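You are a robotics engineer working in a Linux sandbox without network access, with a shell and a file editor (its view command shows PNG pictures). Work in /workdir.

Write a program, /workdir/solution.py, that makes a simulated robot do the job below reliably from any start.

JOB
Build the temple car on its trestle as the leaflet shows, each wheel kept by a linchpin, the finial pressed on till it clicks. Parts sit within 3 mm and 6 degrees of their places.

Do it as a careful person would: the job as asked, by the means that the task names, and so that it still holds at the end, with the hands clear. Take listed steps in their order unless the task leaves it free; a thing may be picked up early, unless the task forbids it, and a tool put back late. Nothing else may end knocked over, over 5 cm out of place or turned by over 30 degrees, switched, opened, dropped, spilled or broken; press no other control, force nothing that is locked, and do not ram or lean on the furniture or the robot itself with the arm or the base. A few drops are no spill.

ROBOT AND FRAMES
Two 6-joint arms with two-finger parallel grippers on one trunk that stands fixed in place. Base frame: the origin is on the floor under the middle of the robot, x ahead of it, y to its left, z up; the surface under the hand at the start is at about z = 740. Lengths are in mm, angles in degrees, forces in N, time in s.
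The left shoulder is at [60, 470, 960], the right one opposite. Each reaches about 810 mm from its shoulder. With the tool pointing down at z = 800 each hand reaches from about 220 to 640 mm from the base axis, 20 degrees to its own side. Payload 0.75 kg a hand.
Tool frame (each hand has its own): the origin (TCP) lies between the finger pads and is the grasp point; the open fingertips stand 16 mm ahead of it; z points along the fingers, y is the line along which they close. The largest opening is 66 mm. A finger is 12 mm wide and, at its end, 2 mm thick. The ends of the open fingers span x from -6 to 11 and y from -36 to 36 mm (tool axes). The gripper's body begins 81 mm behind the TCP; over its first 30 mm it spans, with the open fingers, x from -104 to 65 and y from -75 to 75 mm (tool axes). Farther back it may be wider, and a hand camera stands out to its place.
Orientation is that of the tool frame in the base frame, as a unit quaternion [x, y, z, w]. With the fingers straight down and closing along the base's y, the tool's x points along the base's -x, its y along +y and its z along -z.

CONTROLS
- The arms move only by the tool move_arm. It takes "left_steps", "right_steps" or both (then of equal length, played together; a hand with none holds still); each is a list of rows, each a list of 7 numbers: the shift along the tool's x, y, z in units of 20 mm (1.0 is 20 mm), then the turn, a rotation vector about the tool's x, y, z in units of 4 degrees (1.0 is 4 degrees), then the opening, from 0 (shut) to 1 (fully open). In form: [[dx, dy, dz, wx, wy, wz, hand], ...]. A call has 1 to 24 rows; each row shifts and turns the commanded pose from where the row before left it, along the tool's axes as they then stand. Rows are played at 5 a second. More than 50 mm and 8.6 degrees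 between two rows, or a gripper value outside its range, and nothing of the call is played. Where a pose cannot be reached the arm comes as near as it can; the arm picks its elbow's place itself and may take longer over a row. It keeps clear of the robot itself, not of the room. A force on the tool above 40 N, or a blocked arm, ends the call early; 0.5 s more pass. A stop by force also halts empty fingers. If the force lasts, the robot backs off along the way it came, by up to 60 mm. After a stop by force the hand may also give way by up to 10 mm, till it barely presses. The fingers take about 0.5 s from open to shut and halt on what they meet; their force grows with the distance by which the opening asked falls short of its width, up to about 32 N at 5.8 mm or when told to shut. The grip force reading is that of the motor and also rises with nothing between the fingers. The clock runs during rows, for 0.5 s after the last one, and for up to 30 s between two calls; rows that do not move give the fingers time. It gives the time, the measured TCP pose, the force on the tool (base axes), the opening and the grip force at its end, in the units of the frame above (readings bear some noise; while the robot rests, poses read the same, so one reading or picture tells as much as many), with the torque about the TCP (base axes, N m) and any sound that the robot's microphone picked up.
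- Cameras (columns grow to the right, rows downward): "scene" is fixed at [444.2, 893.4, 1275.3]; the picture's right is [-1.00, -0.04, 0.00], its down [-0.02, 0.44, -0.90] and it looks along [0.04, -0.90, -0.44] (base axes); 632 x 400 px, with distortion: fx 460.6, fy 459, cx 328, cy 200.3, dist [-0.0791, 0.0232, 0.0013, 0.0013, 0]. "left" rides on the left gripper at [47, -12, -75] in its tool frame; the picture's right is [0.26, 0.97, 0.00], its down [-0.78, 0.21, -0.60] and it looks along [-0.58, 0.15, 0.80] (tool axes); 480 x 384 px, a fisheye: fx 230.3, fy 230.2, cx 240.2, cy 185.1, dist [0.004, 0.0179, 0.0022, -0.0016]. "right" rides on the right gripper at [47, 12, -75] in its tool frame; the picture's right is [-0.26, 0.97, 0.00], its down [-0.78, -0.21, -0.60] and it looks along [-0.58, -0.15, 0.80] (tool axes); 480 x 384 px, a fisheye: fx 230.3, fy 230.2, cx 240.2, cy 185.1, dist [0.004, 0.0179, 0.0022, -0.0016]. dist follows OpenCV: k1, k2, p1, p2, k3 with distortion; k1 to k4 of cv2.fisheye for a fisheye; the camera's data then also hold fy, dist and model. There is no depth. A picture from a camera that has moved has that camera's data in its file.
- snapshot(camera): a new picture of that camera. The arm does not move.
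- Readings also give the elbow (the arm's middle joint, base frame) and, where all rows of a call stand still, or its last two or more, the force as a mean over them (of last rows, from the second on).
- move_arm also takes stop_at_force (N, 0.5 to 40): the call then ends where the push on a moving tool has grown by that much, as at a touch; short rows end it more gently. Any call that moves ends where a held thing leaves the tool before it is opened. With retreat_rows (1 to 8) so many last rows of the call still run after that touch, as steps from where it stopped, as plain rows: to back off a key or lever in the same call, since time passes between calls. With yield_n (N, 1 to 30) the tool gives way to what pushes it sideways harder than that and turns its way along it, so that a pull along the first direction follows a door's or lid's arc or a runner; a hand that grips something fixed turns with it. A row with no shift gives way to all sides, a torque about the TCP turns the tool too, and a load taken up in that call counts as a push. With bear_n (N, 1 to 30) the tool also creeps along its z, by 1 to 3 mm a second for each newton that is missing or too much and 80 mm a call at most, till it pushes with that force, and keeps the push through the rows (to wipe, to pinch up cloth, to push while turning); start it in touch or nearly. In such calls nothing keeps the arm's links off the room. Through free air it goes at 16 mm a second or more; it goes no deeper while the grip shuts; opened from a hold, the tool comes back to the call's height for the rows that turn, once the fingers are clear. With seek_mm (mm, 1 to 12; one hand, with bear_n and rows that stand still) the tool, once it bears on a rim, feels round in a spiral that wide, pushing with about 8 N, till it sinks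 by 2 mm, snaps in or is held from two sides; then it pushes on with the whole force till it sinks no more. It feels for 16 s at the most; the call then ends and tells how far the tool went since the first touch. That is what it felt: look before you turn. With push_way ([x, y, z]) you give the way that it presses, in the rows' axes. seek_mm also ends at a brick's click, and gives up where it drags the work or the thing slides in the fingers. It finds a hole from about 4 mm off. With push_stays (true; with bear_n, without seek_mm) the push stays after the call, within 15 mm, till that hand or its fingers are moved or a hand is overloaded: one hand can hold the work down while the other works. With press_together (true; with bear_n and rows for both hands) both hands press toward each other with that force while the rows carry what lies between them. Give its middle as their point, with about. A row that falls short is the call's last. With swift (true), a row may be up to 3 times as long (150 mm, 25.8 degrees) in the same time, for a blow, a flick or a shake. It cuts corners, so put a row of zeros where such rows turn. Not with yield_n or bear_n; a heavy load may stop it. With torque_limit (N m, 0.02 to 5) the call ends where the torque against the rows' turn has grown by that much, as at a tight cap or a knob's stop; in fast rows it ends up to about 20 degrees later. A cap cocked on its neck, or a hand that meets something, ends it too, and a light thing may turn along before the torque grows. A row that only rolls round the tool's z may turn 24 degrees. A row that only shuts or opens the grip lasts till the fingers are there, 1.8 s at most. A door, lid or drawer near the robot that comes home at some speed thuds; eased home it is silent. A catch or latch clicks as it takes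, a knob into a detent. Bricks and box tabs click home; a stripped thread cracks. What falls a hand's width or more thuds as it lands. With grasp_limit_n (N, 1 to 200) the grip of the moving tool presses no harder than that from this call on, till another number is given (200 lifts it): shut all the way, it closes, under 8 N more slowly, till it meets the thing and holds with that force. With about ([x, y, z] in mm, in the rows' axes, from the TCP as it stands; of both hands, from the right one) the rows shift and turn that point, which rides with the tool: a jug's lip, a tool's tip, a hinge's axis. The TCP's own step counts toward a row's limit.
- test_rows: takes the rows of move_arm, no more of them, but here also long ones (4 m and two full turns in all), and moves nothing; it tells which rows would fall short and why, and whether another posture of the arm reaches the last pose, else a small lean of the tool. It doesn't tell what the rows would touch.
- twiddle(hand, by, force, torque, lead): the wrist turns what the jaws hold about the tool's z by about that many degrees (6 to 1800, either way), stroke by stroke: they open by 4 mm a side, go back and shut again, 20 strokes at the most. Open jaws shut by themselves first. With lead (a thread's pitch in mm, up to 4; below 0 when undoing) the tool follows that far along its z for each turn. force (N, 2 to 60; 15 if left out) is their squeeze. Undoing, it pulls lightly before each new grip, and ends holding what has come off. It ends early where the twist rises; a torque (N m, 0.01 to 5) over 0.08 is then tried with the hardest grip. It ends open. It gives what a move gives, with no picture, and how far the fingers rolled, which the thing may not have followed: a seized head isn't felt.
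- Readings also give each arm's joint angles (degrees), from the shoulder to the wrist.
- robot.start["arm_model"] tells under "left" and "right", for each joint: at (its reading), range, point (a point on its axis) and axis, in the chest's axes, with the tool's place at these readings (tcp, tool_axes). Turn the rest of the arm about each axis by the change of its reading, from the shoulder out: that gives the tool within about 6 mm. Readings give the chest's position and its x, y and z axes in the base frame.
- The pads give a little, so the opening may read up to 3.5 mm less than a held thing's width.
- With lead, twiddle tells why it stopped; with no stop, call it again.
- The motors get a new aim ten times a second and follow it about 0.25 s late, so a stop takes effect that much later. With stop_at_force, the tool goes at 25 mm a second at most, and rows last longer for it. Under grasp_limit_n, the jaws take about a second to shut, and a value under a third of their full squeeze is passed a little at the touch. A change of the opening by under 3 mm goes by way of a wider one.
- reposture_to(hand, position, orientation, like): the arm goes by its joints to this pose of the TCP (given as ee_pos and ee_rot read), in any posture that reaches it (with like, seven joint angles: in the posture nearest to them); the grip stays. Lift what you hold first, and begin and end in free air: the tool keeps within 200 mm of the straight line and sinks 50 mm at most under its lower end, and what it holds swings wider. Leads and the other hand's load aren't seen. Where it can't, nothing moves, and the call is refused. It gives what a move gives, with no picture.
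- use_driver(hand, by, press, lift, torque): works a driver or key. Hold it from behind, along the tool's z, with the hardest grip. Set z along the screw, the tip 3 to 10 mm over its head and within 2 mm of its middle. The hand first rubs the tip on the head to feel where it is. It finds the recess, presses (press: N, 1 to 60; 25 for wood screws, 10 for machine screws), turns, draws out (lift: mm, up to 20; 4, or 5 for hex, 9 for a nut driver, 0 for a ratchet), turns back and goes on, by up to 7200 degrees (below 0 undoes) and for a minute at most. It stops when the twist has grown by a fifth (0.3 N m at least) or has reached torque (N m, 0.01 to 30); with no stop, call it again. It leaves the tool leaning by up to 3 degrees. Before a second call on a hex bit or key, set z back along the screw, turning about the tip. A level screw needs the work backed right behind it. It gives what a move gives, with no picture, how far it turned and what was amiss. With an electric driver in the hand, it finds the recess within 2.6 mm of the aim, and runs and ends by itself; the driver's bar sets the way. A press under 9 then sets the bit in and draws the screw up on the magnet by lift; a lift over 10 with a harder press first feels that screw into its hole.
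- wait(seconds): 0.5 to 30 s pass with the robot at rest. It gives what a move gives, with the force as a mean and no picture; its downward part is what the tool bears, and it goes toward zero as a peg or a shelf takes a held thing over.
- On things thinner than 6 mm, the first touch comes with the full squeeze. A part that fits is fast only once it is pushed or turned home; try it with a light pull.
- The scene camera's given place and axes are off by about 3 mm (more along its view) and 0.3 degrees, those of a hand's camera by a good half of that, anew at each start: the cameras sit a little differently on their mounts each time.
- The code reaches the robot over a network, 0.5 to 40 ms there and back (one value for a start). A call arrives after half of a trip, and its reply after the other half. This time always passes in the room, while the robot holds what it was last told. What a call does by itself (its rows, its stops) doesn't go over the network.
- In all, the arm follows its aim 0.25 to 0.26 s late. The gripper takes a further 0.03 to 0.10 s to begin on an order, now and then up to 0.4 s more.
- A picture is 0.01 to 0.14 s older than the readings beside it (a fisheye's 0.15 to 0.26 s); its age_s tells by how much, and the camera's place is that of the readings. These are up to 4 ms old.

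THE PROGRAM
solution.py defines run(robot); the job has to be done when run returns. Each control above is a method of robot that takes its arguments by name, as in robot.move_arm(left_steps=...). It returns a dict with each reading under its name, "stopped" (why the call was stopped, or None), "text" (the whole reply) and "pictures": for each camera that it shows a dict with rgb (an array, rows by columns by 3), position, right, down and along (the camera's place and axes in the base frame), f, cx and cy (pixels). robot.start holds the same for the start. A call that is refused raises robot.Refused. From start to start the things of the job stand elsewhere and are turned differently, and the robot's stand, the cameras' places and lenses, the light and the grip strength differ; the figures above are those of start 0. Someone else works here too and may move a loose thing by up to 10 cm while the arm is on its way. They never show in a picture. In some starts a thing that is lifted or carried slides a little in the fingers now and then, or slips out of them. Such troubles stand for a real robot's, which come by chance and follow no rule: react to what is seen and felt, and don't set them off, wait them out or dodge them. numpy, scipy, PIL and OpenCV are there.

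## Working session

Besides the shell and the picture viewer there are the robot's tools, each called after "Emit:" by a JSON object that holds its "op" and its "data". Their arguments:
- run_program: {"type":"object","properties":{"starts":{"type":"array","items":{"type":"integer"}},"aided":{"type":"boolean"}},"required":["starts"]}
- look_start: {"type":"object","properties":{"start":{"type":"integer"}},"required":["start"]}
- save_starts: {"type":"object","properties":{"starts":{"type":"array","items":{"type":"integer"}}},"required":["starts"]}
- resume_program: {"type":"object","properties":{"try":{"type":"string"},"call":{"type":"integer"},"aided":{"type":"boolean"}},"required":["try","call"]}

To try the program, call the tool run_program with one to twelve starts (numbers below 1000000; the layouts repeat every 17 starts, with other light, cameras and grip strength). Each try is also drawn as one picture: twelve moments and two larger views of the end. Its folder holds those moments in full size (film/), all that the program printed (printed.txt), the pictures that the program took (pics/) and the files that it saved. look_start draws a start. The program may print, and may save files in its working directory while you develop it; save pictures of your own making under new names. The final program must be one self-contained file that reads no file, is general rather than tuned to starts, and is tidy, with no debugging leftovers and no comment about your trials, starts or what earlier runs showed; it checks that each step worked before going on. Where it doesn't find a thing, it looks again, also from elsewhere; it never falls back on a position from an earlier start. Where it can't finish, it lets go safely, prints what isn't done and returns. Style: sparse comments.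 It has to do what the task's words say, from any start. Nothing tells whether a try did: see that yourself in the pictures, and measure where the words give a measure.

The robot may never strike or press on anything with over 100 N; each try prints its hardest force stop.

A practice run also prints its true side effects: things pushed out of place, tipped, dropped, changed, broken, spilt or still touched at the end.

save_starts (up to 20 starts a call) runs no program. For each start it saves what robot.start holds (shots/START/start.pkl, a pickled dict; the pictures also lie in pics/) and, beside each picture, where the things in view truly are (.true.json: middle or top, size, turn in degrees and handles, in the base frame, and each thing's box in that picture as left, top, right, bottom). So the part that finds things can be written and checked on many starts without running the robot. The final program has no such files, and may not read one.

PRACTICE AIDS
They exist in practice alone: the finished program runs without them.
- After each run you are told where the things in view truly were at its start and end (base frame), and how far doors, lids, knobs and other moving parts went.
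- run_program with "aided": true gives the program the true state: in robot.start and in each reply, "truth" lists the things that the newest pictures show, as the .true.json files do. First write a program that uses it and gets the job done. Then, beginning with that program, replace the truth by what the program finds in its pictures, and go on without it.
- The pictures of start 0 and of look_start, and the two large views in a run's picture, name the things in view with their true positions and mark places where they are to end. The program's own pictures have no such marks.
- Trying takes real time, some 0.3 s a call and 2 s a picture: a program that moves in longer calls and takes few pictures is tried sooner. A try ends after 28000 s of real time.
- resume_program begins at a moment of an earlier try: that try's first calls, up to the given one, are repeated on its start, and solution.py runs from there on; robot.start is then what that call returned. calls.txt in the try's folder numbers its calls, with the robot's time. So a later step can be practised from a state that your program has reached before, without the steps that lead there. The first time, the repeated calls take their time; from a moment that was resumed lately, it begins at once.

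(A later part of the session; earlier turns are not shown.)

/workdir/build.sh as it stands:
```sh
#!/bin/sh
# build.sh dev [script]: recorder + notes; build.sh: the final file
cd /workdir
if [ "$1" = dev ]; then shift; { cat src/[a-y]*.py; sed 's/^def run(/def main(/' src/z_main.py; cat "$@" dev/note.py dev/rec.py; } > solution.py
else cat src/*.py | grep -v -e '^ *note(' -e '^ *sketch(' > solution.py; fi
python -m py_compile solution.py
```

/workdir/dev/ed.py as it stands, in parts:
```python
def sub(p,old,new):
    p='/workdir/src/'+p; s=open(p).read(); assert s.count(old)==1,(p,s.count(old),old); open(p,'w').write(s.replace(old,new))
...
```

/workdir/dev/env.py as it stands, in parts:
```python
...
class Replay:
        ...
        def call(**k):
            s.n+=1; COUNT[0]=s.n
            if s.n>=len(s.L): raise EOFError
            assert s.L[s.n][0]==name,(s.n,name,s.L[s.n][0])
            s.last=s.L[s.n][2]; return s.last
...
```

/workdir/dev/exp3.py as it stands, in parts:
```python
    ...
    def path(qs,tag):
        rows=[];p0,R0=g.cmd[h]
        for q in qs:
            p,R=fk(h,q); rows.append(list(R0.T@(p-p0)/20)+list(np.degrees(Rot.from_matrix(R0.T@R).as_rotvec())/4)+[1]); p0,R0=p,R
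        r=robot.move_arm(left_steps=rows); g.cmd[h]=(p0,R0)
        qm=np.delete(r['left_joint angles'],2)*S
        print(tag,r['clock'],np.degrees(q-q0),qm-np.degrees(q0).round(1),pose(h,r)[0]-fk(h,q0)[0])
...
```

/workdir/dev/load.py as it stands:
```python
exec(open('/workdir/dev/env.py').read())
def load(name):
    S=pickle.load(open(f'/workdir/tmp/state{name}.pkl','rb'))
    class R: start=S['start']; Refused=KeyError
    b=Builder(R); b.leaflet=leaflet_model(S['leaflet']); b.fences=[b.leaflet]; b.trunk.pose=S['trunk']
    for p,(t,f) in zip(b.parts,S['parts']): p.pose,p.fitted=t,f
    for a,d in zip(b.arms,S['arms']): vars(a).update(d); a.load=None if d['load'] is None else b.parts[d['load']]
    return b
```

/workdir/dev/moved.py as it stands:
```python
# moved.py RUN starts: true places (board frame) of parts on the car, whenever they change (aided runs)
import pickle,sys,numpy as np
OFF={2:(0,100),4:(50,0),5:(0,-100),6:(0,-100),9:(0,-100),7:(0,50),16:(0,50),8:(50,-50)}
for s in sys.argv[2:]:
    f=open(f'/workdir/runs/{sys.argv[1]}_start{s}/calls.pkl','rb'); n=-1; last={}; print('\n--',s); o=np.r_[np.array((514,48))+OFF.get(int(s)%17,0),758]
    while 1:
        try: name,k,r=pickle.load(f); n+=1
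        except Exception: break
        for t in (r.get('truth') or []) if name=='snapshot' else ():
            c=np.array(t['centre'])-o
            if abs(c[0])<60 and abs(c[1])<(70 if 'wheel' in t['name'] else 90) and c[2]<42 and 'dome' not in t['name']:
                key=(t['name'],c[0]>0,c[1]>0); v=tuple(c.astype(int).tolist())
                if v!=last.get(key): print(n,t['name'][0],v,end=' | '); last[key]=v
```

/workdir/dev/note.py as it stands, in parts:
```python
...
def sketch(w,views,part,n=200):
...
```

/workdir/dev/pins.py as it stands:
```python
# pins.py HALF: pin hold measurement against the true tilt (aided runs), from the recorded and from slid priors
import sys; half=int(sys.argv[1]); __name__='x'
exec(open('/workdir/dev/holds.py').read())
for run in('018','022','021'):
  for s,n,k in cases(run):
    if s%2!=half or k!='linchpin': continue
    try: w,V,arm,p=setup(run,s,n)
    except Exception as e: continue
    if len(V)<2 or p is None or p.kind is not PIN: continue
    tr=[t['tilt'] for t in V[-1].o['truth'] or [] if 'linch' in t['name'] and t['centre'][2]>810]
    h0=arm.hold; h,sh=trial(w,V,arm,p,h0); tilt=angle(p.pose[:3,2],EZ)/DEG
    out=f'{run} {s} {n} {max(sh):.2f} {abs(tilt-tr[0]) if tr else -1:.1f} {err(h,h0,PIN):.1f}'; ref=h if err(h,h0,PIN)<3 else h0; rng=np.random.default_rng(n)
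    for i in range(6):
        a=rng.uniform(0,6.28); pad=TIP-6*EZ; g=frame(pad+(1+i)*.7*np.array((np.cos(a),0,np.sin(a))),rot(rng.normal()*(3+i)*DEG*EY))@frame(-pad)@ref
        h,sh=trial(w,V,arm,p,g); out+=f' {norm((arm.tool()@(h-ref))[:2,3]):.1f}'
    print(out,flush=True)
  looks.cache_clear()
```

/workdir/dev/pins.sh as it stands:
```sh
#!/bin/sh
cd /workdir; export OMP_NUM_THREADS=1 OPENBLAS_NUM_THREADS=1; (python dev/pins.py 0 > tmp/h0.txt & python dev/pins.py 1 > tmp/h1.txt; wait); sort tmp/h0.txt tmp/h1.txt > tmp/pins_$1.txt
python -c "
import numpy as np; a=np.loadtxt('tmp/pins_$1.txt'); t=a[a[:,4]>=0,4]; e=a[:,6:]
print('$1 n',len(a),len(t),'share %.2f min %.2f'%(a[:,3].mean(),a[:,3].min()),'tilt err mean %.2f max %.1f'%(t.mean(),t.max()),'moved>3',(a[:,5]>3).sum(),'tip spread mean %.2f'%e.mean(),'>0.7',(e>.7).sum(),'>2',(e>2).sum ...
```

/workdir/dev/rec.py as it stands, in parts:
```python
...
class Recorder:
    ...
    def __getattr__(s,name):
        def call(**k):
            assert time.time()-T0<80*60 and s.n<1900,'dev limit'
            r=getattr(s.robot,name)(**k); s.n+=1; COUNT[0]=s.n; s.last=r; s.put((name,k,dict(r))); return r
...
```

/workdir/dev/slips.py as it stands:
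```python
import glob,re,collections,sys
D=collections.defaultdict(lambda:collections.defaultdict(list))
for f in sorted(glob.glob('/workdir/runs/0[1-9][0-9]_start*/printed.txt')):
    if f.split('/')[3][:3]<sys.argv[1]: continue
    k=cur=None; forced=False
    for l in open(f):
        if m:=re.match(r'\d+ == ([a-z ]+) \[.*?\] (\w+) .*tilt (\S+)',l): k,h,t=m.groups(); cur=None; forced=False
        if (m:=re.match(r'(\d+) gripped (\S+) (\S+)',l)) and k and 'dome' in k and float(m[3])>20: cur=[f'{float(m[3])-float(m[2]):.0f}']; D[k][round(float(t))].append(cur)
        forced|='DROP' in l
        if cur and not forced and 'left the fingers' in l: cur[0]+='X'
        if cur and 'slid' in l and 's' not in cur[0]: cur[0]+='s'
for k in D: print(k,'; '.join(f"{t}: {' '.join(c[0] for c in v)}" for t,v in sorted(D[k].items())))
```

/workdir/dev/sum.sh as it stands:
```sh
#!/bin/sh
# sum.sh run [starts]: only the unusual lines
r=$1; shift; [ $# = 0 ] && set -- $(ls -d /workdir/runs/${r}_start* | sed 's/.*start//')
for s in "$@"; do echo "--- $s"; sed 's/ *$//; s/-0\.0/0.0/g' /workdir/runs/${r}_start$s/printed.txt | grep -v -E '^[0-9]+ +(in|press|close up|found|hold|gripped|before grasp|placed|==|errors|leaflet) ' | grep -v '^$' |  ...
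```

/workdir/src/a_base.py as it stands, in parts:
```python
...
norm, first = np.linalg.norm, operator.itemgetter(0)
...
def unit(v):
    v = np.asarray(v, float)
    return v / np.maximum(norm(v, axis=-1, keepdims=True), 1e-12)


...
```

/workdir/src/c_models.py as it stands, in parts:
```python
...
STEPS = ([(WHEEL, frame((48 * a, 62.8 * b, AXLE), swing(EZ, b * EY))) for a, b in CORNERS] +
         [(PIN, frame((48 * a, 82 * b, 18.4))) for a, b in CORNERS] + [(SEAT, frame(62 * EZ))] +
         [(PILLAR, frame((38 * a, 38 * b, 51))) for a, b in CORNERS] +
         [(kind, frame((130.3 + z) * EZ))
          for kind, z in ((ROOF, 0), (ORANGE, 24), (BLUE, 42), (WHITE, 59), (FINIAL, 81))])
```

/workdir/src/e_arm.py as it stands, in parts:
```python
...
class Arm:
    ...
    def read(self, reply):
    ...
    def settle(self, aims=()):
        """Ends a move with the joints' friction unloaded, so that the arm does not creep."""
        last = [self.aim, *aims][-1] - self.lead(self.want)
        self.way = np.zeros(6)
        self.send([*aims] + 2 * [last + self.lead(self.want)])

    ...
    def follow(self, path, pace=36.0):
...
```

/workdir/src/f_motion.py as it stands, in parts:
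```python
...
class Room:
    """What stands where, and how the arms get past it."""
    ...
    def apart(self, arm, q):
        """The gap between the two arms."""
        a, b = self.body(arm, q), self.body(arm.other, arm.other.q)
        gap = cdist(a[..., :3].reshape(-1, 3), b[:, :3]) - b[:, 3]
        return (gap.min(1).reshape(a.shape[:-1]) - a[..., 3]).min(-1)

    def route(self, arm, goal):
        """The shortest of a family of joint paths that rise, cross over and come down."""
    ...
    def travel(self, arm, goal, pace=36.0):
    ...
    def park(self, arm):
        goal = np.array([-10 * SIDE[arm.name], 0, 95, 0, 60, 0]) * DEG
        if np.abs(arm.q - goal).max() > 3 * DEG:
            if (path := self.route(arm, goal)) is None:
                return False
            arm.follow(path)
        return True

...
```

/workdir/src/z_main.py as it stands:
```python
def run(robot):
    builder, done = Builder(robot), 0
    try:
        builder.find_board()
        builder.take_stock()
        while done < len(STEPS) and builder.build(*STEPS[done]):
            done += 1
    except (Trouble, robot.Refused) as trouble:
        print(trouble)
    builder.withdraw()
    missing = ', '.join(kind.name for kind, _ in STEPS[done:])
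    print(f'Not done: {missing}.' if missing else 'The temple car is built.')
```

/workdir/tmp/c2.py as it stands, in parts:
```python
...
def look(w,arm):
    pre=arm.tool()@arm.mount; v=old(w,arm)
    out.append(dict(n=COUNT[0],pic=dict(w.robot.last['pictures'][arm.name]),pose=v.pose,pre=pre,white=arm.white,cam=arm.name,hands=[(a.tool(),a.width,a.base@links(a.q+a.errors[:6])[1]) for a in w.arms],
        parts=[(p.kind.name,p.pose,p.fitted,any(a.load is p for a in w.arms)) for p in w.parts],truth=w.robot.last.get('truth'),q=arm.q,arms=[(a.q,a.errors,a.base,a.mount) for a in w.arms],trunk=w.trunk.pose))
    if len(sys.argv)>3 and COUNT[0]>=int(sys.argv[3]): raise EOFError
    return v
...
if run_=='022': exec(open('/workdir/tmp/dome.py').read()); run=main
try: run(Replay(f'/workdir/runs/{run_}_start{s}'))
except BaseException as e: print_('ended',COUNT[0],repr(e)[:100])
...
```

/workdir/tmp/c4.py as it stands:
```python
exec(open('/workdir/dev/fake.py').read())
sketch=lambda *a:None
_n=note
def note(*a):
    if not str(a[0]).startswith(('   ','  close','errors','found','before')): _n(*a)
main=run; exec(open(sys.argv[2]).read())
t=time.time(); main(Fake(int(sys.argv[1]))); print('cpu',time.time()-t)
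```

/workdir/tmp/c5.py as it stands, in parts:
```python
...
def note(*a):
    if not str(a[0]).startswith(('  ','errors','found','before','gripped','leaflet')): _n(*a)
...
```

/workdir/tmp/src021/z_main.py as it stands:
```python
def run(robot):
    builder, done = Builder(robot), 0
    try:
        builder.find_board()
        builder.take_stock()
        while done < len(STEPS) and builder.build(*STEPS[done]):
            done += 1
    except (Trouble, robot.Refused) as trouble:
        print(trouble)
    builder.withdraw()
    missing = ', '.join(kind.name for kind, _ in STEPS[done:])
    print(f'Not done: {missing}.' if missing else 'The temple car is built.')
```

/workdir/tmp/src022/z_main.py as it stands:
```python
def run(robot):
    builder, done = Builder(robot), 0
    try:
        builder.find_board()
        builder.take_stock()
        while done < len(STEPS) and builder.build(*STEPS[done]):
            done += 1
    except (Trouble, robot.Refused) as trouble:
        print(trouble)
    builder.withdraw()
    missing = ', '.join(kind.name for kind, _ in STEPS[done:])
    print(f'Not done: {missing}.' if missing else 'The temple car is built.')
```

```bash
cd /workdir && cat > dev/lint.py <<'EOF'
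import dis,builtins,subprocess,re
src=subprocess.run("cat src/*.py | grep -v -e '^ *note(' -e '^ *sketch('",shell=True,capture_output=True,text=True,cwd='/workdir').stdout
code=compile(src,'s','exec'); G={}; exec(code,G); used=set()
def walk(c):
    for i in dis.get_instructions(c):
        if i.opname=='LOAD_GLOBAL' and i.argval not in G and not hasattr(builtins,i.argval): print('undefined',c.co_name,i.argval)
    for k in c.co_consts:
        if hasattr(k,'co_code'): walk(k)
walk(code)
for n in set(re.findall(r'def (\w+)',src))|set(re.findall(r'self\.(\w+)',src))|{k for k in G if not k.startswith('__')}:
    if len(re.findall(r'\b'+n+r'\b',src))<2: print('unused',n)
for i,l in enumerate(src.split('\n')):
    if len(l)>120: print('long',i+1,l[:60])
print(src.count('\n'),'lines')
EOF
python dev/lint.py; cat tmp/drop.py; dev/sum.sh 019 | grep -c DROP; dev/sum.sh 019 | head -60 | cut -c1-110
```

```text
1816 lines

_main=main
def main(robot):
    seed=int(abs(robot.start['left_force'][0]*1000+robot.start['right_force'][1]*100+robot.start['left_ee_pos'][0]*10+robot.start['right_force'][2]*10)); rng=np.random.default_rng(seed)
    if rng.random()<0.5: STEPS[:]=[STEPS[i] for i in (4,7,8,9,12)]; todo=[PIN,PIN,SEAT,PILLAR,PILLAR]
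    else: STEPS[:]=STEPS[9:]; todo=[PILLAR,ROOF,(ORANGE,WHITE)[seed%2],FINIAL]
    print('PLAN',[k.name for k in todo]); follow=Arm.follow; dropped=[]
    def f(arm,path,pace=36.):
        if arm.load and arm.load.kind in todo and arm.load not in dropped:
            todo.remove(arm.load.kind); dropped.append(arm.load); u=rng.uniform(0.1,0.9)*(len(path)-1); k=int(u)
            follow(arm,np.vstack([path[:k+1],path[k]+(u-k)*(path[k+1]-path[k])]),pace); note('DROP',arm.load.kind.name,arm.load.middle)
            w=min(1,(arm.width+10)/66)
            arm.call(arm.robot.move_arm,**{arm.name+'_steps':[[0]*6+[w]]*3+[[0]*7]*3}); arm.settle()
        follow(arm,path,pace)
    Arm.follow=f
    _main(robot)
40
--- 68
 PLAN ['pillar', 'roof', 'orange dome', 'finial']
 42 DROP pillar [77.2 119.2 159.8]
44 a part has slipped in the left hand
 the pillar has left the fingers
 80 JAM pillar [0.9 -0.9 8.9]
 246 JAM pillar [0.4 -0.5 8.8]
 294 DROP roof [-89.6 317.4 122.7]
296 a part has slipped in the left hand
 the roof has left the fingers
 363 DROP orange dome [-24.8 -19.2 262.4]
365 a part has slipped in the right hand
 the orange dome has left the fingers
372 the orange dome is not where it was seen
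472 the orange dome is not where it was seen
--- 69
 PLAN ['linchpin', 'linchpin', 'lotus seat', 'pillar', 'pillar']
 44 DROP linchpin [28.9 92.4 85.8]
46 a part has slipped in the left hand
 the linchpin has left the fingers
 67 DROP linchpin [46.4 83.4 110.2]
69 a part has slipped in the left hand
 the linchpin has left the fingers
 152 set down 10.55 [-142.2 -45.0 2.9] [-1.0 0.0 0.1]
 221 STOP clock: 332.7 left_ee_pos: [550.3, 139.7, 812.0] left_ee_rot: [0.857, -0.116, 0.49, 0.103] left_force
222 the left arm stopped: stopped in row 1 (left hand): the force on the tool passed its limit at 40 N (the re
 228 set down 10.20 [-160.0 -62.8 2.9] [0.0 1.0 0.1]
 322 set down 8.13 [-142.2 -45.0 2.9] [-1.0 0.0 0.1]
 423 DROP lotus seat [48.2 56.6 116.0]
425 a part has slipped in the left hand
--- 70
 PLAN ['pillar', 'roof', 'white dome', 'finial']
 43 DROP pillar [74.5 209.4 113.4]
45 a part has slipped in the left hand
 the pillar has left the fingers
 260 DROP roof [-11.2 4.7 264.1]
262 a part has slipped in the left hand
 the roof has left the fingers
271 the roof is not where it was seen
 338 STOP clock: 487.7 left_ee_pos: [462.7, 150.2, 933.6] left_ee_rot: [0.788, 0.011, 0.616, 0.013] left_force
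339 the right arm stopped: stopped in row 10 (right hand): the held thing left the tool; the commanded pose is
 the orange dome has left the fingers
 474 DROP white dome [58.3 -166.8 143.5]
476 a part has slipped in the right hand
 the white dome has left the fingers
--- 71
 PLAN ['pillar', 'roof', 'white dome', 'finial']
 43 DROP pillar [85.8 201.6 154.4]
45 a part has slipped in the left hand
 the pillar has left the fingers
52 the lotus seat is not where it was seen
209 the pillar is out of reach
214 the pillar is out of reach
218 the pillar is out of reach
 Not done: pillar, roof, orange dome, blue dome, white dome, finial.
 calls 328 min 17 cpu 161 MB 342
--- 72
 PLAN ['pillar', 'roof', 'orange dome', 'finial']
 43 DROP pillar [71.0 108.3 158.0]
45 a part has slipped in the left hand
```

```bash
cd /workdir && python dev/slips.py 016 2>&1 | cut -c1-170 | head -50
```

```text
orange dome -64: -3X; -60: -3; -48: -1 -1; -44: -2; -40: -1; -12: -1; -8: -2; 0: -3 -3 -1; 12: -4; 24: -2 -2; 32: -2; 36: -2 -2; 40: -2 -2; 48: -2 -3; 52: -3 -1; 56: -4 -
white dome -136: -2 -3 -2 -2; -48: -2; 0: -1 -2; 24: -1 -2 -1 -2 -1 -1 -1; 36: -2; 40: -2; 48: -3 -1 -2 -1 -1 -2 -2 -2 -3 -2 -1 -2 -1; 52: -2; 56: -2 -1; 60: -1 -2 -1 -1 
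blue dome 0: -3X -2 -3; 12: -2 -2 -1 -1; 24: -3 -1 -2; 36: -3; 40: -2 -2; 44: -3; 48: -1 -3 -3; 56: -2 -3; 60: -2 -2s -2 -2 -3 -3 -1 -3 -3 -3 -3 -3 -3; 64: -1; 72: -2 -3 
```

```bash
cd /workdir && cat dev/reg.sh; ls tmp/reg* | tail -5; export OMP_NUM_THREADS=1 OPENBLAS_NUM_THREADS=1; timeout 570 dev/reg.sh N | tail -40 | cut -c1-200
```

```text
#!/bin/sh
cd /workdir; export OMP_NUM_THREADS=1 OPENBLAS_NUM_THREADS=1; (python dev/regress.py 0 > tmp/r0.txt 2>&1 &  python dev/regress.py 1 > tmp/r1.txt 2>&1; wait); sort -k2,2V tmp/r0.txt tmp/r1.txt | tee tmp/reg_$1.txt | grep -v 's $'
tmp/reg_a.txt
tmp/reg_b.txt
tmp/reg_c.txt
tmp/reg_d.txt
tmp/reg_e.txt
013_19 L2 24s white  ? 0.52 [ -12. -419.   11.] t0
016_4 L4 21s finial ? 0.55 [ -10. -363.   18.] t0
013_24 L7 26s white dome MISSING
018_58 L7 22s white  ? 0.57 [-150. -316.   11.] t0
013_28 L11 26s orange 0.81 e0.6 t29/36 | white  ? 0.52 [-125.  -77.   11.] t0
013_29 L12 21s white  ? 0.98 [-214. -292.    1.] t51
018_46 L12 19s white  ? 1.07 [-214. -291.    1.] t49
013_30 L13 19s white  ? 1.07 [ 166. -161.   -7.] t180
018_47 L13 16s white  ? 0.94 [ 166. -160.   -7.] t180
```

```bash
cd /workdir && grep -v 's $' tmp/reg_e.txt | cut -c1-120; python - <<'EOF'
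exec(open('dev/ed.py').read())
sub('z_main.py','''    except (Trouble, robot.Refused) as trouble:
''','''    except Exception as trouble:
        note(__import__('traceback').format_exc())
''')
EOF
sed -i 's/80\*60 and s.n<1900/100*60 and s.n<2400/' dev/rec.py
sed -i 's/raise EOFError/raise SystemExit/' dev/env.py dev/state.py tmp/c2.py
cat > tmp/drop2.py <<'EOF'

_main=main
def main(robot):
    seed=int(abs(robot.start['left_force'][0]*1000+robot.start['right_force'][1]*100+robot.start['left_ee_pos'][0]*10+robot.start['right_force'][2]*10)); rng=np.random.default_rng(seed)
    todo=sorted(rng.choice(18,3,replace=False,p=unit(np.r_[[.5]*8,1,[.4]*4,1,1,1,1,1])**2).tolist())
    print('PLAN',[(k,STEPS[k][0].name) for k in todo]); travel=Room.travel
    def f(w,arm,goal,pace=36.):
        n=sum(p.fitted for p in w.parts)
        if arm.load and n in todo and arm.load.kind is STEPS[n][0] and w.apart(arm,goal)>15 and (path:=w.route(arm,goal)) is not None:
            todo.remove(n); L=np.r_[0,np.cumsum(norm(np.diff(path,axis=0),axis=1))]; u=np.interp(rng.uniform(0.05,0.95)*L[-1],L,range(len(L))); k=int(u)
            arm.follow(np.vstack([path[:k+1],path[k]+(u-k)*(path[k+1]-path[k])]),pace); note('DROP',arm.load.kind.name,arm.load.middle)
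            o=min(1,(arm.width+10)/66)
            arm.call(arm.robot.move_arm,**{arm.name+'_steps':[[0]*6+[o]]*3+[[0]*7]*3}); arm.settle()
        elif arm.load and n in todo and not arm.other.busy and w.apart(arm,goal)<=15: w.park(arm.other); return f(w,arm,goal,pace) if w.apart(arm,goal)>15 else travel(w,arm,goal,pace)
        travel(w,arm,goal,pace)
    Room.travel=f
    _main(robot)
EOF
sed -i "s#^try: run(Replay#if run_ in('023',): main=run; exec(open('/workdir/tmp/drop2.py').read()); run=main\ntry: run(Replay#" tmp/c2.py
export OMP_NUM_THREADS=1 OPENBLAS_NUM_THREADS=1; timeout 560 python tmp/c4.py 30 tmp/drop2.py > tmp/o1.txt 2>&1 & timeout 560 python tmp/c1.py 18 > tmp/o2.txt 2>&1; wait; for f in tmp/o1.txt tmp/o2.txt; do grep -v -e gripped -e placed -e hold -e == -e before $f | head -20 | cut -c1-150; done
```

```text
013_19 L2 23s white  ? 0.51 [ -12. -419.   11.] t0
016_4 L4 24s finial ? 0.56 [ -10. -363.   18.] t0
018_38 L4 26s wheel 0.52 e4.6 t3/0
013_22 L5 30s wheel 0.44 e0.4 t0/0
013_24 L7 29s white dome MISSING
018_58 L7 23s white  ? 0.57 [-150. -316.   11.] t0
013_28 L11 27s orange 0.82 e0.7 t28/36 | white  ? 0.51 [-125.  -77.   11.] t0
013_29 L12 21s white  ? 1.00 [-214. -292.    1.] t50
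018_46 L12 23s white  ? 1.07 [-214. -291.    1.] t49
013_30 L13 19s white  ? 1.07 [ 166. -161.   -7.] t180
018_47 L13 19s white  ? 0.94 [ 166. -160.   -7.] t180
26 leaflet 2.65 [160.0 130.0 -18.0]
26 errors ([0.0 0.0 -0.0 -0.0 0.0 0.0 -2.0 0.0 2.2 0.0 -0.0 0.0] [-0.0 -0.0 -0.0 0.0 0.0 -0.0 -2.0 0.1 1.9 -0.0 -0.0 -0.0]) ([-454.0 422.0 202.2] [-45
433 set down 3.43 [-136.1 30.0 15.8] [-1.0 0.0 0.1]
   FAKE: released lotus seat [-160.02   30.09   16.45] gap -0.8
The temple car is built.
cpu 113.13956618309021
```

```bash
cd /workdir && export OMP_NUM_THREADS=1 OPENBLAS_NUM_THREADS=1; timeout 200 python -u tmp/c4.py 30 tmp/drop2.py > tmp/o1.txt 2>&1 &  timeout 200 python -u tmp/c4.py 19 tmp/drop2.py > tmp/o2.txt 2>&1; wait;  for f in tmp/o1.txt tmp/o2.txt; do grep -v -e gripped -e placed -e hold -e before $f | grep -A6 -e DROP -e PLAN -e TROUBLE | head -40 | cut -c1-150; done
```

```text
PLAN [(0, 'wheel'), (5, 'linchpin'), (13, 'roof')]
26 leaflet 3.36 [160.0 130.0 -18.0]
46 leaflet 4.22 [160.0 130.0 -18.0]
66 leaflet 5.11 [160.0 130.0 -18.0]
66 == wheel [48.0 62.8 31.8] left 1.58 1.02 tilt 72.00 [-181.4 226.2 28.3] 110.90
82 DROP wheel [-33.4 139.4 103.4]
   FAKE: released wheel [-33.34 139.46 103.4 ] gap 30.0
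84 TROUBLE
a part has slipped in the left hand
101 TROUBLE
the wheel has slid in the fingers
   FAKE: released wheel [52.42 62.46 10.14] gap -9.2
   FAKE: touch left 134 -3.8
142 == orange dome [0.0 0.0 154.3] right 19.53 34.53 tilt 32.00 [48.2 -96.3 9.1] 198.20
   FAKE: touch right 149 -1.3
162 set down 6.22 [-100.0 -345.0 0.0] [0.0 0.0 1.0]
--
405 DROP linchpin [-27.8 -193.9 63.0]
   FAKE: released linchpin [ -27.79 -193.94   63.01] gap 23.9
407 TROUBLE
a part has slipped in the right hand
the linchpin has left the fingers
411 == linchpin [48.0 -82.0 18.4] right 3.29 2.81 tilt 36.00 [-27.8 -194.0 39.3] 499.20
458 == linchpin [-48.0 82.0 18.4] left 2.43 2.03 tilt 12.00 [-35.0 160.0 20.9] 551.40
504 == linchpin [-48.0 -82.0 18.4] right 2.58 2.18 tilt 24.00 [-35.0 -160.0 20.9] 601.20
550 == lotus seat [0.0 0.0 62.0] left 1.46 1.46 tilt 24.00 [-123.1 369.7 24.2] 650.80
--
796 DROP roof [91.1 301.0 280.5]
   FAKE: released roof [ 91.13 301.07 280.64] gap 30.0
   FAKE: touch left 796 -5.0
798 TROUBLE
a part has slipped in the left hand
820 TROUBLE
the roof would not go on
   FAKE: released roof [-12.69 355.73 -12.38] gap -22.0
   FAKE: touch left 852 -1.1
882 leaflet 3.64 [160.0 130.0 -18.0]
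PLAN [(8, 'lotus seat'), (9, 'pillar'), (13, 'roof')]
27 leaflet 3.70 [160.0 130.0 -18.0]
27 == wheel [48.0 62.8 31.8] left 1.54 0.89 tilt 72.00 [-153.0 259.2 28.6] 48.40
78 == wheel [48.0 -62.8 31.8] right 10.24 9.72 tilt -64.00 [-155.6 -208.1 29.0] 98.00
129 == wheel [-48.0 62.8 31.8] left 1.09 0.84 tilt 60.00 [-193.1 100.4 29.0] 149.10
180 == blue dome [0.0 0.0 172.3] left 2.91 6.56 tilt 0.00 [-96.7 -116.9 8.7] 202.20
200 set down 4.57 [-160.0 -30.0 0.0] [0.0 0.0 1.0]
--
475 DROP lotus seat [-10.5 13.1 165.3]
   FAKE: released lotus seat [-10.56  12.87 165.46] gap 30.0
   FAKE: touch left 475 -2.4
477 TROUBLE
a part has slipped in the left hand
the lotus seat has left the fingers
501 leaflet 2.79 [160.0 130.0 -18.0]
521 leaflet 3.47 [160.0 130.0 -18.0]
541 leaflet 3.42 [160.0 130.0 -18.0]
561 leaflet 3.83 [160.0 130.0 -18.0]
--
563 TROUBLE
the lotus seat is not where it was seen
587 leaflet 4.05 [160.0 130.0 -18.0]
```

```bash
cd /workdir && ./build.sh dev tmp/drop2.py && rm -rf tmp/src023 && cp -r src tmp/src023
```

```text
(no output)
```

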